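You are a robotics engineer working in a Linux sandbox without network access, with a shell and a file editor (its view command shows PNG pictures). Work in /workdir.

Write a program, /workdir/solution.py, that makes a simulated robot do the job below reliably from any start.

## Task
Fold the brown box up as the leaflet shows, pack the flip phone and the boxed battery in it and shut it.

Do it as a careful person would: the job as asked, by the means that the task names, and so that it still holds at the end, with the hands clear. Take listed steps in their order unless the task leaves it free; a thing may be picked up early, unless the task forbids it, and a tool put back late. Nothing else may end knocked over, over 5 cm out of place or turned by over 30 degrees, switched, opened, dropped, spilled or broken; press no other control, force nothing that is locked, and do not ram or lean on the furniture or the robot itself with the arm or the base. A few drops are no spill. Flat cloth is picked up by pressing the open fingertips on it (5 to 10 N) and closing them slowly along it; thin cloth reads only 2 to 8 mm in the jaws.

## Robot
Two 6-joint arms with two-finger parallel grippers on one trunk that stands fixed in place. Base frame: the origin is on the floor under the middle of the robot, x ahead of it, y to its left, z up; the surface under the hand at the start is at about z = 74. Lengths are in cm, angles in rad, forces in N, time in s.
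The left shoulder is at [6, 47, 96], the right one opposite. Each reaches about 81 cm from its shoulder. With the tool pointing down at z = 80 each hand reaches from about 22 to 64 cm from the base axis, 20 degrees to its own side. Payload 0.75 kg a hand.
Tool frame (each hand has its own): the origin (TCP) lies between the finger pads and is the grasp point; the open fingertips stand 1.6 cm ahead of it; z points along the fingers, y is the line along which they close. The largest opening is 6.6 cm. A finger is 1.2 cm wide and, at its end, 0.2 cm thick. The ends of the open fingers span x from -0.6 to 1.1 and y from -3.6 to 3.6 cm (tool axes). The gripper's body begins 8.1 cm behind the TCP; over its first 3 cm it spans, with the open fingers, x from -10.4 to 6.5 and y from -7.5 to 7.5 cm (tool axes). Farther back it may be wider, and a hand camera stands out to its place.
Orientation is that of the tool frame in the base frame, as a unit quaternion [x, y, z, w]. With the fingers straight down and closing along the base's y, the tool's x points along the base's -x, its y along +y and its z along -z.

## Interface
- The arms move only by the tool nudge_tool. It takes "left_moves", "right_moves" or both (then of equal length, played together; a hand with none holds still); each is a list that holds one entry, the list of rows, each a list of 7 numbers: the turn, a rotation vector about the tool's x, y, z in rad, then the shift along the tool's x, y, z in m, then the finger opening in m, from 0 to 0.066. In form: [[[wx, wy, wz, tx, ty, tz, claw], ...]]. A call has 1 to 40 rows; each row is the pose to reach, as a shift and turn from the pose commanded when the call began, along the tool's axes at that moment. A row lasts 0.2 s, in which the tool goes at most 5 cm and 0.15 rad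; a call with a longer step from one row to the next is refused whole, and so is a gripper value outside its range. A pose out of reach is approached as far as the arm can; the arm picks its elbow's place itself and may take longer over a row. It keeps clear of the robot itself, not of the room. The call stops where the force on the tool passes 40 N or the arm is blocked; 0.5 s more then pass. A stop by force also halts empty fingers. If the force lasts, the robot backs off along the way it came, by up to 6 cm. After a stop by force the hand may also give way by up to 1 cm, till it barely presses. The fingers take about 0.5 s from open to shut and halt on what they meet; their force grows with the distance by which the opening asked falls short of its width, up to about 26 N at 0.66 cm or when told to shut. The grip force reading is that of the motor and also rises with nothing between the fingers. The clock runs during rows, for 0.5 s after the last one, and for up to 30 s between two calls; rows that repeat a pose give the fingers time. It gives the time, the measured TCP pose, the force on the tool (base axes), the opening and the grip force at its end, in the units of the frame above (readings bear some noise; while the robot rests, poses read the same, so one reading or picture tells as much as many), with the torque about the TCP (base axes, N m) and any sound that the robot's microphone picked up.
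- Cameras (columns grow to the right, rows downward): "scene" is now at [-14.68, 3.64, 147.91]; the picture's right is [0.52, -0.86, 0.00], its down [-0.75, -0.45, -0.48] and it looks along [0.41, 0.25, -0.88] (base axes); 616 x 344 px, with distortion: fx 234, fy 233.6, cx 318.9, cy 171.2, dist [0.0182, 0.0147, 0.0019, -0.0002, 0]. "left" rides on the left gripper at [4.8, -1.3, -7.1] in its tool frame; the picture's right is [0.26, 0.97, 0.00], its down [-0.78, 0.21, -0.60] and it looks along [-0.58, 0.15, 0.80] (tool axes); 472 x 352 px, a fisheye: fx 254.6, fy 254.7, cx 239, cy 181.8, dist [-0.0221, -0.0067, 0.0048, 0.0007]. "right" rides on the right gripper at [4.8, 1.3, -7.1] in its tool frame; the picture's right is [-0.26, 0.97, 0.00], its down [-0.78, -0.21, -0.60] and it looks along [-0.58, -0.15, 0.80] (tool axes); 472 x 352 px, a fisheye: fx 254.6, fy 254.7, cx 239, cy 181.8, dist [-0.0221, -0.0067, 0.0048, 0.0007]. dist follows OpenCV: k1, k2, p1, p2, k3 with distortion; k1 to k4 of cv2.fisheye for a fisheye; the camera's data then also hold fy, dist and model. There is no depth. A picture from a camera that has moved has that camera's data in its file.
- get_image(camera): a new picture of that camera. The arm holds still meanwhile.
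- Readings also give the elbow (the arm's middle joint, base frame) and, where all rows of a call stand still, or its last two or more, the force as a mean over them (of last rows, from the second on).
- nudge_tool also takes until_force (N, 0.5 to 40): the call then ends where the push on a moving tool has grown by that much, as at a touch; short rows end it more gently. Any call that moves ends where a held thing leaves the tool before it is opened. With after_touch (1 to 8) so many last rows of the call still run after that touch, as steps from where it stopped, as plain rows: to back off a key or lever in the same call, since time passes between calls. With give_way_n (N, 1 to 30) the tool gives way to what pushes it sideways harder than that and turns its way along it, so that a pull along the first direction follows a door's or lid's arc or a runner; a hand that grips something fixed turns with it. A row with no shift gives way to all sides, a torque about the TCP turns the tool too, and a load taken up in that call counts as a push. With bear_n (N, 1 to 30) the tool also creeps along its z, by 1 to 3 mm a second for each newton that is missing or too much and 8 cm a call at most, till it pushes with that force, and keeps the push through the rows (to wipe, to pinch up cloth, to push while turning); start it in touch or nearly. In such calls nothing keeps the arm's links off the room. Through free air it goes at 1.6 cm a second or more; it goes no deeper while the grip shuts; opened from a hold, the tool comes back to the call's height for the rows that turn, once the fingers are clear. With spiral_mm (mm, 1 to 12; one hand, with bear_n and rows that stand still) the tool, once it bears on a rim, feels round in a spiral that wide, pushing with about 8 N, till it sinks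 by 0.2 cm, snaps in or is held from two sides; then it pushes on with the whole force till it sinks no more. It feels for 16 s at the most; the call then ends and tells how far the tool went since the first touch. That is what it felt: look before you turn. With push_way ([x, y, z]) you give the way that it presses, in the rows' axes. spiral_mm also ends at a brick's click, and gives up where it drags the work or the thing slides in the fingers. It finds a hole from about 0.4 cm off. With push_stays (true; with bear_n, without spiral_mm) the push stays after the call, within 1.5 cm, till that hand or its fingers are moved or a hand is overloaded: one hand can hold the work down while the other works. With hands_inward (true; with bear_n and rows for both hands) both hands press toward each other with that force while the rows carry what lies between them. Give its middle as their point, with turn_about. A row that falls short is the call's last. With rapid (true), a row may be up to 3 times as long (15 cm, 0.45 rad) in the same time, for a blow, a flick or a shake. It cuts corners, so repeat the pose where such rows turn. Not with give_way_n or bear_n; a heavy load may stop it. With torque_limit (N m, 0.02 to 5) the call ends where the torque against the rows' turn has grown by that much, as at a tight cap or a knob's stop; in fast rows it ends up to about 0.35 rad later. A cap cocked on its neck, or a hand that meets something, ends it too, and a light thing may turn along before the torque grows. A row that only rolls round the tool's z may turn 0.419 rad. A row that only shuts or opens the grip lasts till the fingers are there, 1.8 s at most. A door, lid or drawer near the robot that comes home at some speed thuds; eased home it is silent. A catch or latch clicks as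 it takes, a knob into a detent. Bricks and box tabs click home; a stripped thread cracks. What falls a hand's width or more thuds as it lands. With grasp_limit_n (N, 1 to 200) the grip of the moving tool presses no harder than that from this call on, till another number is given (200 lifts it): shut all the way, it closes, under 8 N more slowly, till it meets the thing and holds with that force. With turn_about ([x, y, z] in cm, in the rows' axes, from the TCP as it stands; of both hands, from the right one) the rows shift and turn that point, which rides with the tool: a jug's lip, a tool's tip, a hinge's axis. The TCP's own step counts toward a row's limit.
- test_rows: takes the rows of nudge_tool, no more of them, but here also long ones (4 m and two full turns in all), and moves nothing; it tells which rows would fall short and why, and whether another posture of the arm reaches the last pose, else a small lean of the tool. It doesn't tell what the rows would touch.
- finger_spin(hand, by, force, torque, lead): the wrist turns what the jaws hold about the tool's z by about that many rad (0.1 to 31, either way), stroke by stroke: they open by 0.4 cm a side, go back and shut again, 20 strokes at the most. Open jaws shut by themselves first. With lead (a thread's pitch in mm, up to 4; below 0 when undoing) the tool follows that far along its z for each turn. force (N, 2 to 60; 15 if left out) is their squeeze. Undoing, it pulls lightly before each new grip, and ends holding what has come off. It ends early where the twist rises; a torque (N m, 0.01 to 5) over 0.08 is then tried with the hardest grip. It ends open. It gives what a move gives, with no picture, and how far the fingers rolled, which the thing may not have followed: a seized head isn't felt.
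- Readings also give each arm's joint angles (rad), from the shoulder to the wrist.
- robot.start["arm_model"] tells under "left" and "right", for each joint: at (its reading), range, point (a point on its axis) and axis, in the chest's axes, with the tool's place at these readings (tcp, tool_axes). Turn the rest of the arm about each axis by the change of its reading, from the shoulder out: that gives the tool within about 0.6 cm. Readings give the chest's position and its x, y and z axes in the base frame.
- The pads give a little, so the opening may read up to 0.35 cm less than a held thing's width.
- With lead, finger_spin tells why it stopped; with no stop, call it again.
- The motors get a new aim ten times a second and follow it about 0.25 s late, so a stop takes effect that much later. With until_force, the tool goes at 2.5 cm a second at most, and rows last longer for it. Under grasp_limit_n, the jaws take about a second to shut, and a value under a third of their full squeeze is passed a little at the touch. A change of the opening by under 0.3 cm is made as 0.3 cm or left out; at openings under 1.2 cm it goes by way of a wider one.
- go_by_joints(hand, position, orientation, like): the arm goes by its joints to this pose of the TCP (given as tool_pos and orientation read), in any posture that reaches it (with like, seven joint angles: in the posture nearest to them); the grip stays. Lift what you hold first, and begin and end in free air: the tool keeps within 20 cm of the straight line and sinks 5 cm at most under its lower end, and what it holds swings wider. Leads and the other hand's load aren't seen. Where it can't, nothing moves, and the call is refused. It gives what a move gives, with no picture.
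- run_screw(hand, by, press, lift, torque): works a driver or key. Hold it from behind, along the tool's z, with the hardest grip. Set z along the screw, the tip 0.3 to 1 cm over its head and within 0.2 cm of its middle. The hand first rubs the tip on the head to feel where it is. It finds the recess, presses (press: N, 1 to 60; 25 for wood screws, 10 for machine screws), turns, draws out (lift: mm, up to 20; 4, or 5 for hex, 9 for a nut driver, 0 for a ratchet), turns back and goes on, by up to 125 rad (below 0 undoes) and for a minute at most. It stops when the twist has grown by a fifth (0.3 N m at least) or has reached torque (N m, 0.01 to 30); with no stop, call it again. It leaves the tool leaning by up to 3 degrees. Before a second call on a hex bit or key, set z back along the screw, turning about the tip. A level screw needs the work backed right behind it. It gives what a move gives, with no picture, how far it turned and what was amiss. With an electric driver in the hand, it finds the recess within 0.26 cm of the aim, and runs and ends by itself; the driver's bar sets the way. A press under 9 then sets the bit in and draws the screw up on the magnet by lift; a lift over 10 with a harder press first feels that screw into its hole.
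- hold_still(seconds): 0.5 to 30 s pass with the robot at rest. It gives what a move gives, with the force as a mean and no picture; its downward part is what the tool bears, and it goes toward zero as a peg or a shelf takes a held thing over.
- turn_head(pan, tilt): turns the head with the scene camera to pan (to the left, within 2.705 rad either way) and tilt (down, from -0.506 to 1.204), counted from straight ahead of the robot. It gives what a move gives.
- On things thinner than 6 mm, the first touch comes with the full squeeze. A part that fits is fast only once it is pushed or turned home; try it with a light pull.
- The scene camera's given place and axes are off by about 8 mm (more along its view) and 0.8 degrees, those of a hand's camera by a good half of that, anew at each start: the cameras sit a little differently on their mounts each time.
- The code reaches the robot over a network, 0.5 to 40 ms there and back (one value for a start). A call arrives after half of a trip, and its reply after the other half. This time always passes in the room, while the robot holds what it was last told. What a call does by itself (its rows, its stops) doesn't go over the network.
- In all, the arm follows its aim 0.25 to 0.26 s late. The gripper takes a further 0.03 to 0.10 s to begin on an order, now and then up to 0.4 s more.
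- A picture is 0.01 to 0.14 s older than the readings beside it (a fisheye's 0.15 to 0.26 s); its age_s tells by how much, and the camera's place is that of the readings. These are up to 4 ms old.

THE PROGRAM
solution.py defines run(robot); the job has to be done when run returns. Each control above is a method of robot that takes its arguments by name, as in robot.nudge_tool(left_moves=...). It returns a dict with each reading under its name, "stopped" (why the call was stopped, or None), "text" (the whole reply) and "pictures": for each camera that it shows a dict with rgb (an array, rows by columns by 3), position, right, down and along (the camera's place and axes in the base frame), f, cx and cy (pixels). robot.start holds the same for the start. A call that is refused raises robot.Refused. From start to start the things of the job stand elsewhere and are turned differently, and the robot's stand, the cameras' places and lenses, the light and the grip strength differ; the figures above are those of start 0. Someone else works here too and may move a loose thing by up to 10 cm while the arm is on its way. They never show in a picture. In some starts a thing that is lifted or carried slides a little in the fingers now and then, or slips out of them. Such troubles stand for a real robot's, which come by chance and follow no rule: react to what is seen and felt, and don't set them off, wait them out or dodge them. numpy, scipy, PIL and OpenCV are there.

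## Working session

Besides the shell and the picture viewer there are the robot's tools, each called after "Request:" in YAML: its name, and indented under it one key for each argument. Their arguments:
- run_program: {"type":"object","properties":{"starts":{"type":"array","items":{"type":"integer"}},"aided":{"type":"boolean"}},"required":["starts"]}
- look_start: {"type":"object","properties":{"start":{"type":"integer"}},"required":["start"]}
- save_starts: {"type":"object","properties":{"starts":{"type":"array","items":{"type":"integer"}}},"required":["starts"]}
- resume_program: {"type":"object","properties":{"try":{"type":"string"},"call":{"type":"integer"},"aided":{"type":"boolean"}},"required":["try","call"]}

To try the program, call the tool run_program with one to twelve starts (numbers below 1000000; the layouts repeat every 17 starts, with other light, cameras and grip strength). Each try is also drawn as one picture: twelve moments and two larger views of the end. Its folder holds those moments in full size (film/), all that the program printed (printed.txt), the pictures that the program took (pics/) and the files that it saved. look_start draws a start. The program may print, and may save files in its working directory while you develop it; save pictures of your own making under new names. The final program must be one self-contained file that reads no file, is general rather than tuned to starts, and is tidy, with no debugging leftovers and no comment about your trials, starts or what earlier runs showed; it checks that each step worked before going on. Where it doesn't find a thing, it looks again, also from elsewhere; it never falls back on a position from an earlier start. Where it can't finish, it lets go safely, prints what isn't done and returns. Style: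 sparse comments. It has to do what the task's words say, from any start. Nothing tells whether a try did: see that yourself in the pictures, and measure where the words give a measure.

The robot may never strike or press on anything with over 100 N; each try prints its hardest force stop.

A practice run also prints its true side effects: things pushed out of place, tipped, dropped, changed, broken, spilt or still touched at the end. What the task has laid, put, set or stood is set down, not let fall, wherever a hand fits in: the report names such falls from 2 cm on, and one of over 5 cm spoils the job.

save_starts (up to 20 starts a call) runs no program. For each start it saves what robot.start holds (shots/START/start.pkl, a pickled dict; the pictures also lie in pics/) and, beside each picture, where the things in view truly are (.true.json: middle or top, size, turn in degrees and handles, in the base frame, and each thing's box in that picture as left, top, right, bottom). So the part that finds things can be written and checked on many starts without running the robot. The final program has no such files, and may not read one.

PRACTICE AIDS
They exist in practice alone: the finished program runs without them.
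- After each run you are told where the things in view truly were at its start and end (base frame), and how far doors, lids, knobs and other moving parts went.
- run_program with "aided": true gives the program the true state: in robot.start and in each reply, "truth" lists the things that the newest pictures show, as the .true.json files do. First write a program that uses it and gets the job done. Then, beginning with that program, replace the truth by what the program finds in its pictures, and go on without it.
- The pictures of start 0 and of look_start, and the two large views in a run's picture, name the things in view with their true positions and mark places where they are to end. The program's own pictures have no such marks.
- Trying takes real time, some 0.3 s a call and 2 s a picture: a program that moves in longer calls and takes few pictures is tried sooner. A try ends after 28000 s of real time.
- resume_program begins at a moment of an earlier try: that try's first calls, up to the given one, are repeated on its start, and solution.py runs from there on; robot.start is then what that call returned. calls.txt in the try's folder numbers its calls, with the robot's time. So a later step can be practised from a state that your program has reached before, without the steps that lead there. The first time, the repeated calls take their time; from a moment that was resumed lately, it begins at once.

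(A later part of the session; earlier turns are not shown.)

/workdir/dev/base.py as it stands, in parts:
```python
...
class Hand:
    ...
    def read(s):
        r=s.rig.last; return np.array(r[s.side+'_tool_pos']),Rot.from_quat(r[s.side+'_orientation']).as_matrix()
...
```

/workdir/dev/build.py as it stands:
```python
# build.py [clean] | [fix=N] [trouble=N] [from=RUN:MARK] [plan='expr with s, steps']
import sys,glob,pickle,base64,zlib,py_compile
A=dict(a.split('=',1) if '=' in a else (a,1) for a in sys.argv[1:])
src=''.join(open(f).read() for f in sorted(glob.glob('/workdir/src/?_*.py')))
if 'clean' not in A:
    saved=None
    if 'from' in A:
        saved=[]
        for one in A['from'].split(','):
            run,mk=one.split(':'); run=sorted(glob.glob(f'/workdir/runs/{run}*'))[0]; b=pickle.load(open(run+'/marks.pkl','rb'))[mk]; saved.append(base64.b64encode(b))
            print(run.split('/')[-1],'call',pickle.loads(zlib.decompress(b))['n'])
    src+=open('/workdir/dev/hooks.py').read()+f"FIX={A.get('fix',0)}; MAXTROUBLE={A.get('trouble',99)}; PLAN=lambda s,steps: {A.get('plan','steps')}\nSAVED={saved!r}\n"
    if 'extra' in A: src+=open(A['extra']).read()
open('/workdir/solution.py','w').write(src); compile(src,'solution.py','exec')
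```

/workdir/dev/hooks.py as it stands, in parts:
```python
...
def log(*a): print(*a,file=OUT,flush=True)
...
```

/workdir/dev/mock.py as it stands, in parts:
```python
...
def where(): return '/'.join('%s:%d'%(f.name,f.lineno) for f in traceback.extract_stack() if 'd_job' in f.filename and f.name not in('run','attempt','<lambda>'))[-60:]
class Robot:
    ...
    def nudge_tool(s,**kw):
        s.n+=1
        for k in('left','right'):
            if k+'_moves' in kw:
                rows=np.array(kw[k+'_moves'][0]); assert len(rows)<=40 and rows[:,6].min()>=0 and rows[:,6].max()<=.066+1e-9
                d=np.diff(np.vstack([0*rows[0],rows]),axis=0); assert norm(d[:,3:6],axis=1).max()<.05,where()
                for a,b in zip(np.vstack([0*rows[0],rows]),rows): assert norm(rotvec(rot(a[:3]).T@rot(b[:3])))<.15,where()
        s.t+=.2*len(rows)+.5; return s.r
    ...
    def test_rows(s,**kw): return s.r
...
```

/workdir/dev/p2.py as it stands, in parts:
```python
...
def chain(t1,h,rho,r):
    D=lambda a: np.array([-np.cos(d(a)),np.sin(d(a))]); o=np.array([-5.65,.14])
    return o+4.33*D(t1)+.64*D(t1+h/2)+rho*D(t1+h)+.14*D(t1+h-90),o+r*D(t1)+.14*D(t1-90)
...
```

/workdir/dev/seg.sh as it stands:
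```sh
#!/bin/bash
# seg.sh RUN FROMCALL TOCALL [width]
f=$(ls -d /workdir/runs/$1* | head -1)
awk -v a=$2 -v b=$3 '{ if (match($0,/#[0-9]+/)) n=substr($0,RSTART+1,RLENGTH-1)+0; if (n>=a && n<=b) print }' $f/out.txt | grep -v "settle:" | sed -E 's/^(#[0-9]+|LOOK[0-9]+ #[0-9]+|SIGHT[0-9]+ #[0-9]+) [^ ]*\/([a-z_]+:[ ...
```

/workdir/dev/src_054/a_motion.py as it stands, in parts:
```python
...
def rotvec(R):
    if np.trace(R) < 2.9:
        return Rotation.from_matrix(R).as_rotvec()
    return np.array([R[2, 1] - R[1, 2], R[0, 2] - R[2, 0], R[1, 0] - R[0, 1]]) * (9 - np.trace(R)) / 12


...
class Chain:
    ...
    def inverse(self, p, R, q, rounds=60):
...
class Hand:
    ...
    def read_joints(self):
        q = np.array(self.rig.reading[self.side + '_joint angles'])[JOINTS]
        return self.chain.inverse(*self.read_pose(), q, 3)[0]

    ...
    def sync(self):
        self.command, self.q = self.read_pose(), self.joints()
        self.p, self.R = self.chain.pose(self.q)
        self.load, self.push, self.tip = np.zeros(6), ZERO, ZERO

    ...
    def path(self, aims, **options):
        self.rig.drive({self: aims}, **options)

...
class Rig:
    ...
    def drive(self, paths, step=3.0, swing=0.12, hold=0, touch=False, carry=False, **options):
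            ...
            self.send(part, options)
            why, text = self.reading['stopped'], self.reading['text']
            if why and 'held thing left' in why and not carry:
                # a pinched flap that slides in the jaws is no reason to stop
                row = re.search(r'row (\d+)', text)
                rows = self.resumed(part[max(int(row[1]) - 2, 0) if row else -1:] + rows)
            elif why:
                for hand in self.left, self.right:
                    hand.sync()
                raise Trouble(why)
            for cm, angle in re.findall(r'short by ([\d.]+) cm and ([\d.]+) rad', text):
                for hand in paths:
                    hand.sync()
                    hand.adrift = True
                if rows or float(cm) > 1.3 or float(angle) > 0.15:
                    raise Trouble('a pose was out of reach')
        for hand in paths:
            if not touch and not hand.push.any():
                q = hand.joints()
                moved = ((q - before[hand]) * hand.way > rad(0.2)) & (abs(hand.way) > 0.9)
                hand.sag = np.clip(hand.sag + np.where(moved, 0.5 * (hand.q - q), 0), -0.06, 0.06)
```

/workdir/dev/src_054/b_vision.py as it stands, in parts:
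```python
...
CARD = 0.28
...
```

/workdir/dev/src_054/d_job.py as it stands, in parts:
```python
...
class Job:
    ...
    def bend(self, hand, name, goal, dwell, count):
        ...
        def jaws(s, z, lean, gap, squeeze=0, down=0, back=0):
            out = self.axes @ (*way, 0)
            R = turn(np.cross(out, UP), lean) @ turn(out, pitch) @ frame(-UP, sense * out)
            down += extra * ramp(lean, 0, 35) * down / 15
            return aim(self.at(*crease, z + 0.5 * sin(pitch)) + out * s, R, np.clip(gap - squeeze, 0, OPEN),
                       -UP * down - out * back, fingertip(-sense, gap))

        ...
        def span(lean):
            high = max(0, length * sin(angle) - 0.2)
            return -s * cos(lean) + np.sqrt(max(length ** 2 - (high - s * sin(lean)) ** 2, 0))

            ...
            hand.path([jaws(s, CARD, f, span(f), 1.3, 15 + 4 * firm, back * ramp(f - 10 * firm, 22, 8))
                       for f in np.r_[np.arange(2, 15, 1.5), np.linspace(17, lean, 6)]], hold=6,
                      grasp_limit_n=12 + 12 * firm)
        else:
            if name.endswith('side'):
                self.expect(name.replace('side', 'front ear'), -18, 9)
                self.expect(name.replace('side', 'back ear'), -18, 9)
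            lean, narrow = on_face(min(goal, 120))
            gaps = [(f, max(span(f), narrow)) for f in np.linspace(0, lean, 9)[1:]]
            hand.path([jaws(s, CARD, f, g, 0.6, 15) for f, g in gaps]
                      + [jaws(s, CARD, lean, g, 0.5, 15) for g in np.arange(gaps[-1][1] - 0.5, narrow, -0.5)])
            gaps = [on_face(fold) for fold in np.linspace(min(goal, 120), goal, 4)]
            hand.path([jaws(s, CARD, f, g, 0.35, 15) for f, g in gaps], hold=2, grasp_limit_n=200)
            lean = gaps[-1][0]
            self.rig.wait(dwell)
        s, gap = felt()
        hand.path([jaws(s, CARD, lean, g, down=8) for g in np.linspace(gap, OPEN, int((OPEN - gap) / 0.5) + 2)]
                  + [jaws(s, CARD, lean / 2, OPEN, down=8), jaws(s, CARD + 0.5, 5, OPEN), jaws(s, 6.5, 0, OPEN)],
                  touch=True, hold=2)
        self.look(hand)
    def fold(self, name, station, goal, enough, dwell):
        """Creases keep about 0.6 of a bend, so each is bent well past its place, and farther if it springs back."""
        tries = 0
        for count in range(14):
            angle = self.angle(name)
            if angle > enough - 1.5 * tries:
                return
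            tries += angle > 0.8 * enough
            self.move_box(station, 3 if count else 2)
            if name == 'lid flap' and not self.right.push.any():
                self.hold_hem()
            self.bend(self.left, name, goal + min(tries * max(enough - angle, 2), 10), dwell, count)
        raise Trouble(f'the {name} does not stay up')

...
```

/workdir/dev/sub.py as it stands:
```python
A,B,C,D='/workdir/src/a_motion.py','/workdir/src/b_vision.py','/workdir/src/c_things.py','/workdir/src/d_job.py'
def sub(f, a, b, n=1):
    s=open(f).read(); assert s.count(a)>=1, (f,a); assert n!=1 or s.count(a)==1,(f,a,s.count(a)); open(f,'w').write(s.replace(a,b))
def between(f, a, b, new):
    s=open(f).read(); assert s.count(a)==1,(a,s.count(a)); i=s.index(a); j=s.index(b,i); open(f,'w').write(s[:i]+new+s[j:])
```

```bash
cd /workdir && bash dev/seg.sh 054_start26 452 461 170; bash dev/seg.sh 054_start26 506 530 170;  bash dev/seg.sh 054_start23 490 497 170; sed -n '457,461p' runs/054_start26/calls.txt
```

```text
LOOK68 #453 bend:1230 ok [0.98 1 ] dpose [0.1 -0.2 0.1] rlW=38(+0.4) wt=94(-2.8) iw=85(+2.8)
MARK move_box.17 453 t=689
#454 bend:1198 l [16.2 -5.6 3.3] e [0 -0 0] g6.55 F [2 -1 2] 
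#455 bend:1200 l [16.2 -5.4 0.3] e [-0 0.1 -0 ] g6.58 F [-0 -2 17] 
#456 bend:1202 l [16.1 -5.3 0.2] e [-0.1 0.2 -0 ] g5.47 F [1 -3 23] rlW=48
#457 bend:1220 l [16.1 -5.4 0.2] e [-0.1 0.2 -0.1] g2.14 F [10 -5 21] rlW=139
 ! #458 left hand out of reach, approached as far as the arm can: row 1 (row 1: the arm can't take that pose from this posture; short by 0.0 cm and 0.087 rad)
#458 bend:1223 l [16.1 -5.7 2.4] e [0 0 0] g2.32 F [0 1 1] rlW=132
 ! #460 stopped in row 3 (left hand): the force on the tool passed its limit at 56 N (the readings are from after the stop); the commanded pose is now the measured one
#460 bend:1227 l [16 -6 2.7] e [0 0 0] g3.27 F [-1 4 4] rlW=109
TROUBLE #460 stopped in row 3 (left hand): the force on the tool passed its limit at 56 N (the readings are from after the stop); the commanded pose is now the measured o
#461 withdraw:1786 l [16.2 -7 3.7] e [0.1 -1 1 ] g6.46 F [-0 5 8] rlW=74 box[38.2 2 103 ]
#506 bend:1198 l [16.1 -5.2 4.5] e [-0.1 0 -0.1] g6.60 F [-8 5 1] 
#508 bend:1200 l [16.3 -5.2 0.2] e [0.1 0 -0.1] g6.60 F [-2 -1 19] 
#509 bend:1202 l [16.4 -5.3 0.2] e [0.2 -0 -0.1] g3.75 F [5 -2 12] rlW=84 box[40.1 3.1 95 ]
#510 bend:1220 l [16.2 -5.5 0.2] e [0 0.1 -0.1] g2.23 F [8 -3 22] rlW=139
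 ! #511 left hand out of reach, approached as far as the arm can: row 1 (row 1: the arm can't take that pose from this posture; short by 0.0 cm and 0.087 rad)
#511 bend:1223 l [16.2 -5.7 2.4] e [0 0 0] g2.44 F [-1 2 1] rlW=132
#513 bend:1227 l [17.4 -3.4 3.6] e [1.2 2.4 -2.9] g6.60 F [-1 1 -4] rlW=79 box[39.3 3 99 ]
LOOK75 #515 bend:1230 ok [0.99 1 ] dpose [0.1 -0.3 -0.3] rlW=79(+0.1) wt=94(-2.7) iw=85(+2.7)
MARK move_box.20 515 t=786
#517 travel:248 l [15.9 -8.5 7.7] e [-0 0.1 -0.4] g6.60 F [9 -6 -3] 
LOOK76 #519 approach:1029 ok [0.97 1 ] dpose [0.1 -0.3 -0.3] wt=94(-2.7) iw=85(+2.7)
#520 bend:1198 l [16.1 -5.2 4.8] e [-0.1 0 0.2] g6.60 F [-7 5 1] 
#522 bend:1200 l [16.3 -5.2 0.2] e [0.1 0 -0.1] g6.60 F [-2 -1 18] 
#523 bend:1202 l [16.3 -5.2 0.2] e [0.1 -0 -0.1] g3.68 F [3 -2 12] rlW=88 box[39.5 3 99 ]
#524 bend:1220 l [16.2 -5.5 0.1] e [0 0.1 -0.1] g2.16 F [8 -3 23] rlW=141
 ! #525 left hand out of reach, approached as far as the arm can: row 1 (row 1: the arm can't take that pose from this posture; short by 0.0 cm and 0.087 rad)
#525 bend:1223 l [16.2 -5.7 2.3] e [0 0 0] g2.37 F [-2 3 2] rlW=134
 ! #527 stopped in row 7 (left hand): the force on the tool passed its limit at 45 N (the readings are from after the stop); the commanded pose is now the measured one
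#527 bend:1227 l [16.3 -7 2.8] e [0 0 0] g4.65 F [-1 2 4] rlW=81 box[39.3 2.9 100 ]
TROUBLE #527 stopped in row 7 (left hand): the force on the tool passed its limit at 45 N (the readings are from after the stop); the commanded pose is now the measured o
#528 withdraw:1786 l [16.3 -7.5 3.4] e [-0 -0.6 0.6] g6.60 F [-1 1 -4] box[39.1 2.7 100 ]
#529 withdraw:1787 l [16.2 -7.6 3.4] e [-0.1 -0.6 0.6] g6.60 F [0 0 -3] 
#530 withdraw:1788 l [16.2 -5.2 11.9] e [-0.2 -0.2 0.6] g6.60 F [-0 1 -5] 
#491 bend:1200 l [16.4 -5.6 0.2] e [0.2 0 -0.1] g6.61 F [-3 1 17] 
#492 bend:1202 l [16.4 -5.7 0.2] e [0.2 -0.1 -0.1] g5.67 F [2 -3 18] rlW=34 box[40.1 2.7 94 ]
#493 bend:1220 l [16.5 -5.9 0 ] e [0.3 0 -0.2] g1.82 F [8 -2 20] rlW=127 box[39.9 2.7 94 ]
 ! #494 left hand out of reach, approached as far as the arm can: row 1 (row 1: the arm can't take that pose from this posture; short by 0.0 cm and 0.07 rad)
#494 bend:1223 l [16.4 -6.1 2.2] e [0 0 0] g2.27 F [0 0 0] rlW=116
 ! #496 stopped in row 3 (left hand): the force on the tool passed its limit at 46 N (the readings are from after the stop); the commanded pose is now the measured one
#496 bend:1227 l [16.4 -6.5 2.5] e [0 0 0] g3.15 F [0 1 3] rlW=102
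TROUBLE #496 stopped in row 3 (left hand): the force on the tool passed its limit at 46 N (the readings are from after the stop); the commanded pose is now the measured o
#497 withdraw:1786 l [16.5 -7.3 3.6] e [0.1 -0.9 1 ] g6.47 F [0 4 5] rlW=66 box[39.1 2 99 ]
457 696.2 s nudge_tool
458 698.2 s nudge_tool
459 704.8 s hold_still
460 705.8 s nudge_tool
461 706.6 s nudge_tool
```

```bash
cd /workdir && cat > solution.py <<'EOF'
import numpy as np
from scipy.spatial.transform import Rotation
def run(robot):
    s=robot.start; R=Rotation.from_quat(s['left_orientation']).as_matrix(); g=0.018
    print(s['left_joint angles'], s['left_tool_pos'], s['left_contact_force'], s['left_ft_torque'])
    def row(up,w=(0,0,0)): return [*w,*(R.T@[0,0,up/100]).tolist(),g]
    def short(t): return ' | '.join(l for l in t.split('\n') if l.strip() and not l.startswith(('t:','left_','right_','chest','head pan')))[:260]
    for rows in ([row(0)],[row(1)],[row(2)],[row(3)],[row(2),row(0)],[row(0),row(0),row(0)]):
        try: print(len(rows),np.round(rows[0][3:6],3),short(robot.test_rows(left_moves=[rows])['text']))
        except robot.Refused as e: print('refused',e)
    r=robot.nudge_tool(left_moves=[[row(0)]*4]); print(short(r['text']),r['left_joint angles'],r['left_tool_pos'],r['left_contact_force'],r['t']-s['t'])
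    r=robot.nudge_tool(left_moves=[[row(0)]*4]); print(short(r['text']),r['left_joint angles'],r['left_tool_pos'],r['left_contact_force'],r['t']-s['t'])
    r=robot.nudge_tool(left_moves=[[row(0)]*4]); print(short(r['text']),r['left_joint angles'],r['left_tool_pos'],r['left_contact_force'],r['t']-s['t'])
EOF
```

```text
(no output)
```

Request:
resume_program:
  try: "054_start26"
  call: 457

```text
start 26: the program ran to its end; ended at 700 s after 9 calls; force stops 0; side effects: return box lid is still touched; return box right dust is still touched; picture: runs/055_start26/film.png
truly, at the start (base frame, cm): brown box middle [37.4, 13.7, 74.1], turned -103.0 degrees; flip phone middle [49.8, 35.9, 74.9], turned -149.0 degrees; brown box inside top [37.6, 13.7, 74.3], turned -103.0 degrees; boxed battery middle [41.2, -11.1, 74.8], turned 177.0 degrees; brown box right side middle [34.8, 2.7, 74.1], turned to 0.0 degrees (shut 90.0, open 0.0); brown box right back ear middle [42.4, 0.9, 74.1], turned to 0.0 degrees (shut 90.0, open 0.0); brown box right front ear middle [27.0, 4.5, 74.1], turned to -0.0 degrees (shut 90.0, open 0.0); brown box right lid wing middle [50.0, 0.2, 74.1], turned to 0.0 degrees (shut 90.0, open 0.0); brown box left front ear middle [32.1, 26.5, 74.1], turned to -0.0 degrees (shut 90.0, open 0.0); brown box left side middle [40.0, 24.7, 74.1], turned to 0.0 degrees (shut 90.0, open 0.0); brown box back wall middle [45.0, 11.9, 74.1], turned to -0.0 degrees (shut 90.0, open 0.0); brown box front wall middle [29.8, 15.5, 74.1], turned to -0.0 degrees (shut 90.0, open 0.0); brown box wall top middle [27.4, 16.1, 74.1], turned to -0.0 degrees (shut 90.0, open 0.0); brown box left back ear middle [47.5, 22.9, 74.1],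 turned to 0.0 degrees (shut 90.0, open 0.0); brown box lid middle [52.1, 10.3, 74.1], turned to -0.0 degrees (shut 90.0, open 0.0); brown box inner wall middle [25.0, 16.6, 74.1], turned to -0.0 degrees (shut 90.0, open 0.0)
truly, at the end (base frame, cm): brown box middle [38.6, 2.5, 74.2], turned 11.0 degrees; flip phone middle [39.5, 42.2, 74.9], turned 179.0 degrees; brown box inside top [38.6, 2.7, 74.3], turned 11.0 degrees; boxed battery middle [51.2, -13.1, 74.8], turned -179.0 degrees; brown box right lid wing middle [43.1, 19.0, 74.9], turned to 150.0 degrees (shut 90.0, open 0.0); brown box lid middle [35.9, 17.4, 74.1], turned to 0.1 degrees (shut 90.0, open 0.0); brown box lid flap middle [34.6, 24.1, 74.2], turned to 0.4 degrees (shut 90.0, open 0.0); brown box back wall middle [37.2, 10.2, 74.2], turned to -0.1 degrees (shut 90.0, open 0.0); brown box right back ear middle [44.2, 9.0, 76.3], turned to 90.1 degrees (shut 90.0, open 0.0); brown box left lid wing middle [25.7, 15.7, 74.2], turned to 0.1 degrees (shut 90.0, open 0.0); brown box left back ear middle [31.1, 6.6, 76.3], turned to 88.4 degrees (shut 90.0, open 0.0); brown box right side middle [47.6, 4.2, 76.3], turned to 90.5 degrees (shut 90.0, open 0.0); red charging lead middle [34.0, -30.9, 74.2]; brown box right front ear middle [45.9, -1.6, 76.3], turned to 89.6 degrees (shut 90.0, open 0.0); brown box left side middle [29.7, 0.8, 76.3], turned to 90.1 degrees (shut 90.0, open 0.0); brown box inner wall middle [39.6, -2.4, 76.3], turned to 85.2 degrees (shut 90.0, open 0.0)
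truly, parts that move: brown box right side turns from 90 (shut) to 0 (open) degrees: 0 at the start, 0 to 156.1 on the way, 90.5 at the end; brown box right back ear turns from 90 (shut) to 0 (open) degrees: 0 at the start, -55.4 to 156.5 on the way, 90.1 at the end; brown box right front ear turns from 90 (shut) to 0 (open) degrees: -0 at the start, -55 to 157.7 on the way, 89.6 at the end; brown box right lid wing turns from 90 (shut) to 0 (open) degrees: 0 at the start, 0 to 150 on the way, 150 at the end; brown box left front ear turns from 90 (shut) to 0 (open) degrees: -0 at the start, -65.2 to 154.1 on the way, 89.5 at the end; brown box left side turns from 90 (shut) to 0 (open) degrees: 0 at the start, 0 to 156.7 on the way, 90.1 at the end; brown box back wall turns from 90 (shut) to 0 (open) degrees: -0 at the start, -0.6 to 0.9 on the way, -0.1 at the end; brown box front wall turns from 90 (shut) to 0 (open) degrees: -0 at the start, -0.2 to 90.7 on the way, 89.3 at the end
[0.915, 0.599, 0.0, 1.955, -1.208, 0.604, 0.658] [41.4, 18.42, 76.55] [9.8, -4.8, 20.6] [-0.07, 0.05, 0.01]
1 [0. 0. 0.] every row is in reach
1 [-0.001  0.006 -0.008] every row is in reach
1 [-0.001  0.012 -0.016] every row is in reach
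1 [-0.002  0.018 -0.024] every row is in reach
2 [-0.001  0.012 -0.016] every row is in reach
3 [0. 0. 0.] every row is in reach
left joints allow a turn about the tool's z of: [3.665, -2.269] [0.92, 0.602, 0.0, 1.958, -1.215, 0.606, 0.667] [41.21, 18.37, 76.43] [8.8, -4.5, 21.4] 1.599999999999909
left joints allow a turn about the tool's z of: [3.665, -2.269] [0.92, 0.602, 0.0, 1.958, -1.216, 0.606, 0.668] [41.2, 18.37, 76.43] [10.2, -4.9, 21.2] 2.8999999999999773
left joints allow a turn about the tool's z of: [3.665, -2.269] [0.92, 0.602, 0.0, 1.958, -1.218, 0.606, 0.668] [41.19, 18.37, 76.43] [8.7, -5.3, 22.7] 4.2999999999999545
```

```bash
cd /workdir && cat > solution.py <<'EOF'
import numpy as np
from scipy.spatial.transform import Rotation
def run(robot):
    s=robot.start; g=0.018
    def short(t): return ' | '.join(l for l in t.split('\n') if l.strip() and not l.startswith(('t:','left_','right_','chest','head pan','left joints')))[:200]
    for k in range(6):
        for sg in -1,1:
          for sc in 1,4:
            r=[0.]*6+[g]; r[k]=sg*sc*(0.02 if k<3 else 0.003)
            t=short(robot.test_rows(left_moves=[[r]])['text'])
            if 'every' not in t: print(r,t)
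    rng=np.random.default_rng(0)
    for i in range(8):
        r=[*(rng.normal(size=3)*.012),*(rng.normal(size=3)*.002),g]
        r=robot.nudge_tool(left_moves=[[r,[0]*6+[g]]],**(dict(grasp_limit_n=200) if i>3 else {})); print(short(r['text']),r['left_joint angles'],r['left_contact_force'],round(r['t']-s['t'],1))
EOF
```

```text
(no output)
```

Request:
resume_program:
  try: "054_start26"
  call: 457

```text
start 26: the program ran to its end; ended at 705 s after 32 calls; force stops 0; side effects: return box lid is still touched; return box right dust is still touched; picture: runs/056_start26/film.png
truly, at the start (base frame, cm): brown box middle [37.4, 13.7, 74.1], turned -103.0 degrees; flip phone middle [49.8, 35.9, 74.9], turned -149.0 degrees; brown box inside top [37.6, 13.7, 74.3], turned -103.0 degrees; boxed battery middle [41.2, -11.1, 74.8], turned 177.0 degrees; brown box right side middle [34.8, 2.7, 74.1], turned to 0.0 degrees (shut 90.0, open 0.0); brown box right back ear middle [42.4, 0.9, 74.1], turned to 0.0 degrees (shut 90.0, open 0.0); brown box right front ear middle [27.0, 4.5, 74.1], turned to -0.0 degrees (shut 90.0, open 0.0); brown box right lid wing middle [50.0, 0.2, 74.1], turned to 0.0 degrees (shut 90.0, open 0.0); brown box left front ear middle [32.1, 26.5, 74.1], turned to -0.0 degrees (shut 90.0, open 0.0); brown box left side middle [40.0, 24.7, 74.1], turned to 0.0 degrees (shut 90.0, open 0.0); brown box back wall middle [45.0, 11.9, 74.1], turned to -0.0 degrees (shut 90.0, open 0.0); brown box front wall middle [29.8, 15.5, 74.1], turned to -0.0 degrees (shut 90.0, open 0.0); brown box wall top middle [27.4, 16.1, 74.1], turned to -0.0 degrees (shut 90.0, open 0.0); brown box left back ear middle [47.5, 22.9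, 74.1], turned to 0.0 degrees (shut 90.0, open 0.0); brown box lid middle [52.1, 10.3, 74.1], turned to -0.0 degrees (shut 90.0, open 0.0); brown box inner wall middle [25.0, 16.6, 74.1], turned to -0.0 degrees (shut 90.0, open 0.0)
truly, at the end (base frame, cm): brown box middle [38.5, 2.6, 74.2], turned 11.0 degrees; flip phone middle [39.5, 42.2, 74.9], turned 179.0 degrees; brown box inside top [38.5, 2.7, 74.3], turned 11.0 degrees; boxed battery middle [51.2, -13.1, 74.8], turned -179.0 degrees; brown box right lid wing middle [42.9, 19.0, 74.9], turned to 151.0 degrees (shut 90.0, open 0.0); brown box lid middle [35.7, 17.4, 74.1], turned to 0.1 degrees (shut 90.0, open 0.0); brown box lid flap middle [34.4, 24.2, 74.2], turned to 0.4 degrees (shut 90.0, open 0.0); brown box back wall middle [37.1, 10.3, 74.2], turned to -0.1 degrees (shut 90.0, open 0.0); brown box right back ear middle [44.1, 9.0, 76.3], turned to 90.1 degrees (shut 90.0, open 0.0); brown box left lid wing middle [25.6, 15.8, 74.2], turned to 0.1 degrees (shut 90.0, open 0.0); brown box right side middle [47.5, 4.3, 76.3], turned to 90.5 degrees (shut 90.0, open 0.0); red charging lead middle [34.0, -30.9, 74.2]; brown box right front ear middle [45.8, -1.5, 76.3], turned to 89.6 degrees (shut 90.0, open 0.0); brown box left side middle [29.5, 0.9, 76.3], turned to 90.1 degrees (shut 90.0, open 0.0); brown box inner wall middle [39.4, -2.3, 76.3], turned to 85.2 degrees (shut 90.0, open 0.0); brown box wall top middle [39.5, -2.7, 78.4], turned to 93.8 degrees (shut 90.0, open 0.0)
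truly, parts that move: brown box right side turns from 90 (shut) to 0 (open) degrees: 0 at the start, 0 to 90.6 on the way, 90.5 at the end; brown box right back ear turns from 90 (shut) to 0 (open) degrees: 0 at the start, 0 to 90.1 on the way, 90.1 at the end; brown box right front ear turns from 90 (shut) to 0 (open) degrees: -0 at the start, -0 to 89.6 on the way, 89.6 at the end; brown box right lid wing turns from 90 (shut) to 0 (open) degrees: 0 at the start, 0 to 151.9 on the way, 151 at the end; brown box left front ear turns from 90 (shut) to 0 (open) degrees: -0 at the start, -0 to -0 on the way, -0 at the end; brown box left side turns from 90 (shut) to 0 (open) degrees: 0 at the start, 0 to 90.1 on the way, 90.1 at the end; brown box back wall turns from 90 (shut) to 0 (open) degrees: -0 at the start, -0.1 to -0 on the way, -0.1 at the end; brown box front wall turns from 90 (shut) to 0 (open) degrees: -0 at the start, -0 to -0 on the way, -0 at the end
 [0.92, 0.602, 0.0, 1.96, -1.225, 0.604, 0.672] [7.8, -3.3, 22.0] 1.9
 [0.923, 0.602, 0.0, 1.958, -1.21, 0.613, 0.66] [6.8, -3.0, 24.0] 2.8
 [0.929, 0.602, 0.0, 1.965, -1.241, 0.614, 0.682] [4.4, -1.5, 23.9] 3.8
 [0.927, 0.602, 0.0, 1.963, -1.229, 0.614, 0.67] [5.7, -2.8, 23.5] 4.7
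 [0.927, 0.602, 0.0, 1.962, -1.22, 0.613, 0.661] [5.8, -2.3, 24.8] 5.7
 [0.927, 0.602, 0.0, 1.965, -1.234, 0.613, 0.675] [6.1, 0.2, 22.1] 6.6
 [0.929, 0.602, 0.0, 1.969, -1.243, 0.613, 0.686] [5.7, -1.0, 21.0] 7.6
 [0.925, 0.602, 0.0, 1.962, -1.216, 0.613, 0.665] [6.4, -3.0, 24.8] 8.6
```

```bash
cd /workdir && cat > /tmp/extra.py <<'EOF'
_send2=Rig.send
def send2(s,rows,options):
    if 'bend' in where():
        h=list(rows[0])[0]; p0,R0=h.command; q=h.read_joints(); log('SEND',len(rows),options,'measured',q)
        for row in rows[:7]+rows[7:][-2:]:
            (p,R),a,st=row[h]; q=h.chain.inverse(p,R,q)[0]; log('    ',np.r_[rotvec(R0.T@R),R0.T@(p-p0),a.gap].round(3).tolist(),q)
    return _send2(s,rows,options)
Rig.send=send2
EOF
python3 dev/build.py trouble=0 from=054_start26:move_box.17 extra=/tmp/extra.py plan='[("x",lambda: s.bend(s.left,"right lid wing",155,6,2))]'
```

```text
054_start26 call 453
```

Request:
resume_program:
  try: "054_start26"
  call: 453
  aided: true

```text
start 26: the program ran to its end; ended at 706 s after 7 calls; force stops 1, the hardest at 55 N; side effects: return box right dust is still touched; picture: runs/057_start26/film.png
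truly, at the start (base frame, cm): brown box middle [37.4, 13.7, 74.1], turned -103.0 degrees; flip phone middle [49.8, 35.9, 74.9], turned -149.0 degrees; brown box inside top [37.6, 13.7, 74.3], turned -103.0 degrees; boxed battery middle [41.2, -11.1, 74.8], turned 177.0 degrees; brown box right side middle [34.8, 2.7, 74.1], turned to 0.0 degrees (shut 90.0, open 0.0); brown box right back ear middle [42.4, 0.9, 74.1], turned to 0.0 degrees (shut 90.0, open 0.0); brown box right front ear middle [27.0, 4.5, 74.1], turned to -0.0 degrees (shut 90.0, open 0.0); brown box right lid wing middle [50.0, 0.2, 74.1], turned to 0.0 degrees (shut 90.0, open 0.0); brown box left front ear middle [32.1, 26.5, 74.1], turned to -0.0 degrees (shut 90.0, open 0.0); brown box left side middle [40.0, 24.7, 74.1], turned to 0.0 degrees (shut 90.0, open 0.0); brown box back wall middle [45.0, 11.9, 74.1], turned to -0.0 degrees (shut 90.0, open 0.0); brown box front wall middle [29.8, 15.5, 74.1], turned to -0.0 degrees (shut 90.0, open 0.0); brown box wall top middle [27.4, 16.1, 74.1], turned to -0.0 degrees (shut 90.0, open 0.0); brown box left back ear middle [47.5, 22.9, 74.1], turned to 0.0 degrees (shut 90.0, open 0.0); brown box lid middle [52.1, 10.3, 74.1], turned to -0.0 degrees (shut 90.0, open 0.0); brown box inner wall middle [25.0, 16.6, 74.1], turned to -0.0 degrees (shut 90.0, open 0.0)
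truly, at the end (base frame, cm): brown box middle [38.5, 2.3, 74.2], turned 12.0 degrees; flip phone middle [39.5, 42.2, 74.9], turned 179.0 degrees; brown box inside top [38.5, 2.4, 74.3], turned 12.0 degrees; boxed battery middle [51.2, -13.1, 74.8], turned -179.0 degrees; brown box right lid wing middle [43.4, 19.1, 75.7], turned to 103.7 degrees (shut 90.0, open 0.0); brown box lid middle [35.3, 17.1, 74.1], turned to 0.1 degrees (shut 90.0, open 0.0); brown box lid flap middle [33.9, 23.8, 74.2], turned to 0.5 degrees (shut 90.0, open 0.0); brown box right back ear middle [43.9, 8.9, 76.3], turned to 90.1 degrees (shut 90.0, open 0.0); brown box back wall middle [36.9, 9.9, 74.2], turned to -0.2 degrees (shut 90.0, open 0.0); brown box right side middle [47.4, 4.2, 76.3], turned to 90.5 degrees (shut 90.0, open 0.0); brown box left back ear middle [30.8, 6.1, 76.3], turned to 88.4 degrees (shut 90.0, open 0.0); brown box left lid wing middle [25.3, 15.2, 74.2], turned to 0.1 degrees (shut 90.0, open 0.0); red charging lead middle [34.0, -30.9, 74.2]; brown box right front ear middle [45.9, -1.6, 76.3], turned to 89.6 degrees (shut 90.0, open 0.0); brown box inner wall middle [39.5, -2.6, 76.3], turned to 85.2 degrees (shut 90.0, open 0.0); brown box wall top middle [39.6, -3.0, 78.4], turned to 93.8 degrees (shut 90.0, open 0.0)
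truly, parts that move: brown box right side turns from 90 (shut) to 0 (open) degrees: 0 at the start, 0 to 156.1 on the way, 90.5 at the end; brown box right back ear turns from 90 (shut) to 0 (open) degrees: 0 at the start, -55.4 to 156.5 on the way, 90.1 at the end; brown box right front ear turns from 90 (shut) to 0 (open) degrees: -0 at the start, -55 to 157.7 on the way, 89.6 at the end; brown box right lid wing turns from 90 (shut) to 0 (open) degrees: 0 at the start, 0 to 138.8 on the way, 103.7 at the end; brown box left front ear turns from 90 (shut) to 0 (open) degrees: -0 at the start, -65.2 to 154.1 on the way, 89.5 at the end; brown box left side turns from 90 (shut) to 0 (open) degrees: 0 at the start, 0 to 156.7 on the way, 90.1 at the end; brown box back wall turns from 90 (shut) to 0 (open) degrees: -0 at the start, -0.6 to 0.9 on the way, -0.2 at the end; brown box front wall turns from 90 (shut) to 0 (open) degrees: -0 at the start, -0.2 to 90.7 on the way, 89.3 at the end
```

```bash
cd /workdir && sed -n '/#456/,$p' runs/057_start26/out.txt | cut -c1-170
```

```text
#456 bend:1202 l [16.1 -5.4  0.2] e [-0.1  0.2 -0. ] g5.54 F [-0. -2. 23.] rlW=46
SEND 8 {} measured [ 0.64  0.72  1.54 -0.04  0.9  -0.73]
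     [-0.099, -0.024, -0.012, -0.344, -0.263, -1.193, 5.198] [ 0.67  0.69  1.64 -0.14  0.79 -0.63]
     [-0.171, -0.03, -0.024, -0.377, -0.848, -1.316, 4.925] [ 0.71  0.66  1.71 -0.23  0.72 -0.51]
     [-0.243, -0.036, -0.039, -0.375, -1.451, -1.362, 4.578] [ 0.74  0.63  1.77 -0.34  0.65 -0.36]
     [-0.317, -0.042, -0.056, -0.357, -2.059, -1.332, 4.137] [ 0.78  0.61  1.83 -0.49  0.6  -0.18]
     [-0.392, -0.05, -0.074, -0.354, -2.698, -1.207, 3.548] [ 0.82  0.6   1.88 -0.66  0.57  0.03]
     [-0.464, -0.059, -0.091, -0.358, -3.556, -0.815, 2.499] [ 0.86  0.61  1.93 -0.85  0.55  0.27]
     [-0.528, -0.046, -0.101, 0.056, -4.216, 0.254, 2.198] [ 0.9   0.63  1.97 -1.03  0.56  0.48]
     [-0.601, -0.051, -0.108, 0.078, -4.522, 0.422, 2.198] [ 0.94  0.65  2.   -1.18  0.59  0.67]
#457 bend:1220 l [16.1 -5.4  0.2] e [-0.1  0.2 -0.1] g2.09 F [10. -4. 21.] rlW=139
SEND 6 {'grasp_limit_n': 200} measured [ 0.91  0.6   1.95 -1.2   0.6   0.65]
     [-0.0, -0.0, -0.0, 0.0, -0.0, -0.0, 2.448] [ 0.94  0.65  2.   -1.18  0.59  0.67]
     [-0.018, -0.001, -0.002, 0.05, -0.304, 0.015, 2.021] [ 0.95  0.65  2.   -1.22  0.6   0.73]
     [-0.002, -0.006, -0.003, -0.147, -0.34, -0.008, 1.591] [ 0.95  0.65  2.   -1.2   0.59  0.7 ]
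     [0.051, -0.024, -0.02, -1.031, 0.851, -0.554, 1.181] [ 0.91  0.62  1.96 -1.07  0.56  0.54]
     [0.051, -0.024, -0.02, -1.031, 0.851, -0.554, 1.181] [ 0.91  0.62  1.96 -1.07  0.56  0.54]
     [0.051, -0.024, -0.02, -1.031, 0.851, -0.554, 1.181] [ 0.91  0.62  1.96 -1.07  0.56  0.54]
   ! #458 left hand out of reach, approached as far as the arm can: row 1 (row 1: the arm can't take that pose from this posture; short by 0.0 cm and 0.087 rad)
#458 bend:1223 l [16.1 -5.7  2.4] e [0. 0. 0.] g2.28 F [0. 0. 1.] rlW=132
SEND 19 {} measured [ 0.91  0.6   1.95 -1.21  0.61  0.66]
     [0.074, 0.021, 0.056, 0.605, -1.623, 0.918, 2.28] [ 0.9   0.62  1.95 -1.11  0.57  0.52]
     [0.068, 0.015, 0.052, 0.381, -1.052, 0.655, 2.76] [ 0.9   0.61  1.94 -1.11  0.57  0.51]
     [0.063, 0.009, 0.048, 0.17, -0.489, 0.397, 3.24] [ 0.89  0.6   1.94 -1.1   0.57  0.5 ]
     [0.062, 0.009, 0.048, 0.136, -0.188, 0.373, 3.72] [ 0.89  0.6   1.94 -1.1   0.58  0.48]
     [0.061, 0.01, 0.049, 0.129, 0.072, 0.385, 4.2] [ 0.88  0.6   1.93 -1.09  0.58  0.47]
     [0.06, 0.011, 0.049, 0.124, 0.331, 0.398, 4.68] [ 0.88  0.59  1.93 -1.09  0.58  0.46]
     [0.058, 0.012, 0.05, 0.117, 0.59, 0.41, 5.16] [ 0.88  0.59  1.92 -1.08  0.58  0.45]
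     [0.619, 0.055, 0.083, -0.562, 6.888, -2.677, 6.6] [ 0.63  0.59  1.5  -0.03  1.04 -0.73]
     [0.619, 0.055, 0.083, -0.562, 6.888, -2.677, 6.6] [ 0.63  0.59  1.5  -0.03  1.04 -0.73]
   ! #460 stopped in row 3 (left hand): the force on the tool passed its limit at 55 N (the readings are from after the stop); the commanded pose is now the measured one
#460 bend:1227 l [16.1 -6.   2.6] e [0. 0. 0.] g3.20 F [-1.  3.  5.] rlW=104 box[ 38.5   2.3 102. ]
TROUBLE #460 stopped in row 3 (left hand): the force on the tool passed its limit at 55 N (the readings are from after the stop); the commanded pose is now the measured o
GAVE UP
END t=706 {'rs': 90, 'rbe': 90, 'rfe': 90, 'rlW': 104, 'lfe': 90, 'ls': 90, 'bw': 0, 'fw': 89, 'wt': 94, 'lbe': 88, 'l': 0, 'iw': 85, 'llW': 0, 'lf': 0}
```

```bash
cd /workdir && cat > solution.py <<'EOF'
import numpy as np
def run(robot):
    s=robot.start
    def short(t): return ' | '.join(l for l in t.split('\n') if l.strip() and not l.startswith(('t:','left_','right_','chest','head pan','left joints')))[:200]
    z=[0.]*6; tiny=[-1e-5,-1e-5,-1e-5,1e-7,-1e-7,-1e-7]; step=[-0.018,-0.001,-0.002,0.0005,-0.003,0.0]
    for name,rows in (('zero, open',[z+[.02448],step+[.0202],z+[.022]]),('tiny, same',[tiny+[.022],step+[.0202],z+[.022]]),('step, open',[step+[.0246],step+[.0202],z+[.022]]),('tiny, open',[tiny+[.02448],step+[.0202],z+[.022]])):
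        r=robot.nudge_tool(left_moves=[rows],grasp_limit_n=200); print(name,short(r['text']),r['left_contact_force'],round(r['t']-s['t'],1))
        if 'reach' in r['text']: print(r['text']); break
EOF
```

```text
(no output)
```

Request:
resume_program:
  try: "054_start26"
  call: 457

```text
start 26: the program ran to its end; ended at 698 s after 1 calls; force stops 0; side effects: return box right dust is still touched; picture: runs/058_start26/film.png
truly, at the start (base frame, cm): brown box middle [37.4, 13.7, 74.1], turned -103.0 degrees; flip phone middle [49.8, 35.9, 74.9], turned -149.0 degrees; brown box inside top [37.6, 13.7, 74.3], turned -103.0 degrees; boxed battery middle [41.2, -11.1, 74.8], turned 177.0 degrees; brown box right side middle [34.8, 2.7, 74.1], turned to 0.0 degrees (shut 90.0, open 0.0); brown box right back ear middle [42.4, 0.9, 74.1], turned to 0.0 degrees (shut 90.0, open 0.0); brown box right front ear middle [27.0, 4.5, 74.1], turned to -0.0 degrees (shut 90.0, open 0.0); brown box right lid wing middle [50.0, 0.2, 74.1], turned to 0.0 degrees (shut 90.0, open 0.0); brown box left front ear middle [32.1, 26.5, 74.1], turned to -0.0 degrees (shut 90.0, open 0.0); brown box left side middle [40.0, 24.7, 74.1], turned to 0.0 degrees (shut 90.0, open 0.0); brown box back wall middle [45.0, 11.9, 74.1], turned to -0.0 degrees (shut 90.0, open 0.0); brown box front wall middle [29.8, 15.5, 74.1], turned to -0.0 degrees (shut 90.0, open 0.0); brown box wall top middle [27.4, 16.1, 74.1], turned to -0.0 degrees (shut 90.0, open 0.0); brown box left back ear middle [47.5, 22.9, 74.1], turned to 0.0 degrees (shut 90.0, open 0.0); brown box lid middle [52.1, 10.3, 74.1], turned to -0.0 degrees (shut 90.0, open 0.0); brown box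 inner wall middle [25.0, 16.6, 74.1], turned to -0.0 degrees (shut 90.0, open 0.0)
truly, at the end (base frame, cm): brown box middle [38.7, 2.5, 74.2], turned 11.0 degrees; flip phone middle [39.5, 42.2, 74.9], turned 179.0 degrees; brown box inside top [38.6, 2.7, 74.3], turned 11.0 degrees; boxed battery middle [51.2, -13.1, 74.8], turned -179.0 degrees; brown box right lid wing middle [43.4, 19.0, 75.3], turned to 131.5 degrees (shut 90.0, open 0.0); brown box lid middle [35.9, 17.4, 74.1], turned to 0.1 degrees (shut 90.0, open 0.0); brown box lid flap middle [34.6, 24.1, 74.2], turned to 0.4 degrees (shut 90.0, open 0.0); brown box back wall middle [37.2, 10.2, 74.2], turned to -0.1 degrees (shut 90.0, open 0.0); brown box right back ear middle [44.3, 8.9, 76.3], turned to 90.1 degrees (shut 90.0, open 0.0); brown box left lid wing middle [25.8, 15.7, 74.2], turned to 0.1 degrees (shut 90.0, open 0.0); brown box right side middle [47.6, 4.2, 76.3], turned to 90.6 degrees (shut 90.0, open 0.0); red charging lead middle [34.0, -30.9, 74.2]; brown box right front ear middle [45.9, -1.6, 76.3], turned to 89.6 degrees (shut 90.0, open 0.0); brown box inner wall middle [39.6, -2.4, 76.3], turned to 85.2 degrees (shut 90.0, open 0.0); brown box left side middle [29.7, 0.8, 76.3], turned to 90.1 degrees (shut 90.0, open 0.0); brown box wall top middle [39.6, -2.8, 78.4], turned to 93.8 degrees (shut 90.0, open 0.0)
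truly, parts that move: brown box right side turns from 90 (shut) to 0 (open) degrees: 0 at the start, 0 to 90.6 on the way, 90.6 at the end; brown box right back ear turns from 90 (shut) to 0 (open) degrees: 0 at the start, 0 to 90.1 on the way, 90.1 at the end; brown box right front ear turns from 90 (shut) to 0 (open) degrees: -0 at the start, -0 to 89.6 on the way, 89.6 at the end; brown box right lid wing turns from 90 (shut) to 0 (open) degrees: 0 at the start, 0 to 138.7 on the way, 131.5 at the end; brown box left front ear turns from 90 (shut) to 0 (open) degrees: -0 at the start, -0 to -0 on the way, -0 at the end; brown box left side turns from 90 (shut) to 0 (open) degrees: 0 at the start, 0 to 90.1 on the way, 90.1 at the end; brown box back wall turns from 90 (shut) to 0 (open) degrees: -0 at the start, -0.1 to -0 on the way, -0.1 at the end; brown box front wall turns from 90 (shut) to 0 (open) degrees: -0 at the start, -0 to -0 on the way, -0 at the end
zero, open left hand out of reach, approached as far as the arm can: row 1 (row 1: the arm can't take that pose from this posture; short by 0.0 cm and 0.087 rad) [-0.8, 1.4, 1.0] 2.1
t: 698.3
left_tool_pos: [41.48, 18.44, 76.68]
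left_orientation: [0.572, 0.754, 0.233, 0.223]
left_contact_force: [-0.8, 1.4, 1.0]
left_ft_torque: [-0.1, 0.04, -0.01]
left_gripper_width: 2.32
left_gripper_force: 1.2
left_joint angles: [0.915, 0.599, 0.0, 1.955, -1.216, 0.609, 0.66]
left_elbow: [19.31, 29.7, 117.4]
left hand out of reach, approached as far as the arm can: row 1 (row 1: the arm can't take that pose from this posture; short by 0.0 cm and 0.087 rad)
right_tool_pos: [31.88, -21.63, 92.99]
right_orientation: [-0.371, 0.924, 0.035, 0.087]
right_contact_force: [1.8, 1.9, -1.2]
right_ft_torque: [-0.02, -0.02, 0.03]
right_gripper_width: 6.6
right_gripper_force: 0.1
right_joint angles: [0.777, -0.009, 0.0, 2.044, -0.003, 0.92, 0.016]
right_elbow: [10.1, -43.01, 125.98]
left joints allow a turn about the tool's z of: [3.665, -2.269]
chest position: [-0.01, 0.0, 96.0]
chest axes: [[1.0, 0.0, 0.0], [0.0, 1.0, 0.0], [0.0, 0.0, 1.0]]
head pan, tilt: [0.25, 0.949]
```

```bash
cd /workdir && python3 - <<'EOF'
exec(open('/workdir/dev/sub.py').read())
sub(A,"""                    hand.sync()
                    hand.adrift = True
                if rows or float(cm)""","""                    hand.adrift = True
                if float(cm)""")
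sub(D,"""            gaps = [(f, max(span(f), narrow)) for f in np.linspace(0, lean, 9)[1:]]
            hand.path([jaws(s, CARD, f, g, 0.6, 15) for f, g in gaps]
                      + [jaws(s, CARD, lean, g, 0.5, 15) for g in np.arange(gaps[-1][1] - 0.5, narrow, -0.5)])
""","""            gaps = [(f, max(span(f), narrow)) for f in np.linspace(0, lean, 9)[1:]]
            gaps += [(lean, g) for g in np.arange(gaps[-1][1] - 0.5, narrow, -0.5)]
            hand.path([jaws(s, CARD, f, g, min(0.6, g - narrow + 0.35), 15) for f, g in gaps])
""")
sub(D,"if angle > enough - 1.5 * tries:","if angle > enough - min(1.5 * tries, 4.5):")
EOF
bash dev/seg.sh 054_start24 255 312 170
```

```text
#255 carry_box:1114 l [-0 9.2 3.6] e [-0 0 -0.1] g0.18 F [1 -1 3] 
#256 carry_box:1118 l [-1.7 -10.8 4 ] e [-0.1 0.2 -0 ] g0.18 F [-5 9 1] box[38.1 3.3 86 ] TILT2
#257 carry_box:1119 l [-1.7 -10.9 3.6] e [-0.1 0.1 -0.1] g3.48 F [-3 7 3] 
#258 carry_box:1120 l [-1.7 -10.9 7.8] e [-0.1 0.1 -0.4] g6.58 F [1 0 -4] 
LOOK36 #260 carry_box:1123 ok [0.81 0.99] dpose [0.3 -0.1 -0.1] rfe=-0(-21.1) rs=85(+56.4)
#261 travel:248 l [9.7 -1.6 8.7] e [0.2 -0.1 -0.2] g6.58 F [7 -5 -3] 
LOOK37 #263 approach:1029 ok [0.76 0.92] dpose [0.3 -0.1 -0.1] rfe=-0(-20.7) rs=85(+56.4) rbe=-1(-9.6)
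#264 hold_down:1146 l [9.2 -1.7 1.6] e [0.2 -0.2 0.2] g6.58 F [-5 4 4] 
#267 hold_down:1148 l [9 -1.3 0.2] e [-0 0.2 -0 ] g6.50 F [6 -8 19] box[38 3.5 86 ]
MARK fold_ear.0 267 t=408
#268 travel:248 r [-9.1 10.3 8.4] e [-0.1 -0.1 0.3] g4.48 F [-4 -7 2] 
LOOK38 #270 approach:1029 ok [0.84 0.96] dpose [0.3 -0.1 -0.4] rs=85(+56.8) rbe=-1(-9.9) lfe=-28(-0.0)
#271 fold_ear:1292 r [-8.8 12.5 5.6] e [-0.1 -0.1 0.1] g4.48 F [2 1 3] 
#272 fold_ear:1294 r [-8.7 12.6 1.4] e [0 0 0.1] g4.48 F [1 2 3] 
#273 fold_ear:1298 r [-5.1 5.1 1.7] e [-0.2 -0 -0.1] g4.48 F [-5 -9 2] lfe=105 ls=92 TILT1
#274 fold_ear:1299 r [-9 7.4 6.3] e [0.1 -0.1 -0.2] g4.48 F [0 -1 -4] lfe=52 ls=89
LOOK39 #276 fold_ear:1318 ok [0.81 0.94] dpose [0.3 -0 -0.2] rs=85(+56.9) rbe=-1(-9.9) lfe=52(+1.9)
#277 travel:233 r [-9 8.3 6.3] e [-0.1 0.1 -0.2] g0.56 F [5 8 -4] 
#278 fold_ear:1307 r [-8.8 8.3 1.7] e [0.1 0.1 0 ] g0.56 F [1 2 4] 
#279 fold_ear:1309 r [-5.4 5.7 2.2] e [-0 0 0.1] g4.76 F [-5 -10 3] lfe=97
#280 fold_ear:1311 r [-2.4 7.3 2 ] e [-0.1 -0.1 -0.1] g1.90 F [-4 -9 2] lfe=154 ls=91
#282 fold_ear:1315 r [-6.8 5.9 6.4] e [0.1 -0.1 -0.1] g4.80 F [2 2 -6] lfe=90 ls=87
LOOK40 #284 fold_ear:1318 ok [0.83 0.95] dpose [0.3 -0.1 -0.3] rs=85(+57.3) rbe=-1(-10.1) lfe=90(+0.7)
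MARK fold_ear.1 284 t=432
#285 travel:248 r [-9.4 -8.3 8 ] e [-0.1 -0.1 -0.1] g4.52 F [-10 -8 2] 
LOOK41 #287 approach:1029 ok [0.59 0.94] dpose [0.3 -0.1 -0.3] rfe=-0(-20.3) rs=85(+57.5) rbe=-1(-10.2)
#288 fold_ear:1292 r [-9 -10.3 5.5] e [-0 -0 0] g4.52 F [2 1 3] 
#289 fold_ear:1294 r [-8.9 -10.8 1.2] e [0.1 0.2 -0.1] g4.52 F [-8 -6 2] 
#290 fold_ear:1298 r [-4.9 -3.7 1.8] e [-0 -0 0] g4.52 F [-7 -9 2] rfe=100 rs=82
#291 fold_ear:1299 r [-9.1 -5.8 6.2] e [-0.1 -0.1 -0.3] g4.52 F [-0 0 -5] rfe=49
LOOK42 #293 fold_ear:1318 ok [0.63 0.94] dpose [0.2 -0 -0.4] rfe=49(+5.4) rs=82(+62.4) rbe=-1(-10.4)
#294 travel:233 r [-9 -6.7 6.6] e [-0.1 -0.3 0.1] g1.32 F [-5 -5 2] 
#295 fold_ear:1307 r [-8.7 -6.9 3.3] e [0.3 -0.1 1.6] g0.70 F [-12 -13 18] rfe=42 rs=93 box[38.3 3.9 88 ]
#296 fold_ear:1309 r [-7.5 -7.2 3.1] e [-2.1 -3.3 1 ] g4.78 F [-10 -23 20] rfe=45 box[38.9 4.5 91 ]
#297 fold_ear:1311 r [-3 -7.1 3.2] e [-0.6 -1.5 1.1] g2.40 F [-12 -20 20] rfe=86 box[39.9 5.2 97 ]
#299 fold_ear:1315 r [-6.9 -4.1 5.4] e [0 0.1 -1.1] g4.90 F [1 2 -5] rfe=49 rs=84
LOOK43 #301 fold_ear:1318 FAILED [0.07 0.3 ] dpose [-1.7 -1.4 -11.6] rfe=49(+34.7) rs=84(+60.0) rbe=-1(-10.2)
LOOK44 #301 find_box:1023 ok [0.96] dpose [0.3 -0.1 -0.1] rfe=49(+43.1) rs=84(+60.7) rbe=-1(-10.4)
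LOOK45 #301 fold_ear:1318 ok [0.61 0.96] dpose [0.3 -0.1 -0.1] rfe=49(+44.7) rs=84(+61.3) rbe=-1(-10.3)
#302 let_go:1152 l [7.5 -1 9.8] e [0.1 0.2 -0.2] g6.58 F [1 0 -4] box[40.1 4.9 97 ]
#303 travel:236 r [-9.7 -2.7 10.7] e [0 -0 -1.2] g4.90 F [-1 -0 -5] 
#304 travel:248 r [-25.8 11.4 18.7] e [0.2 -0.1 -0.2] g6.60 F [5 5 -1] 
MARK move_box.11 304 t=465
#305 travel:248 l [0.2 9.4 7.9] e [0.1 0.2 -0.3] g6.58 F [-5 9 1] 
LOOK46 #307 approach:1029 ok [0.92 0.99] dpose [0.2 0.1 0.1] rfe=49(+45.0) rs=84(+61.1)
#308 carry_box:1111 l [-0 9.3 6.8] e [-0 0.1 -0.1] g4.48 F [-5 9 1] 
#311 carry_box:1113 l [-0.1 9.2 3.9] e [-0.1 -0 0.2] g4.48 F [1 -3 3] 
#312 carry_box:1114 l [-0 9.2 3.9] e [-0 -0 0.1] g0.18 F [-1 3 4] ls=89
```

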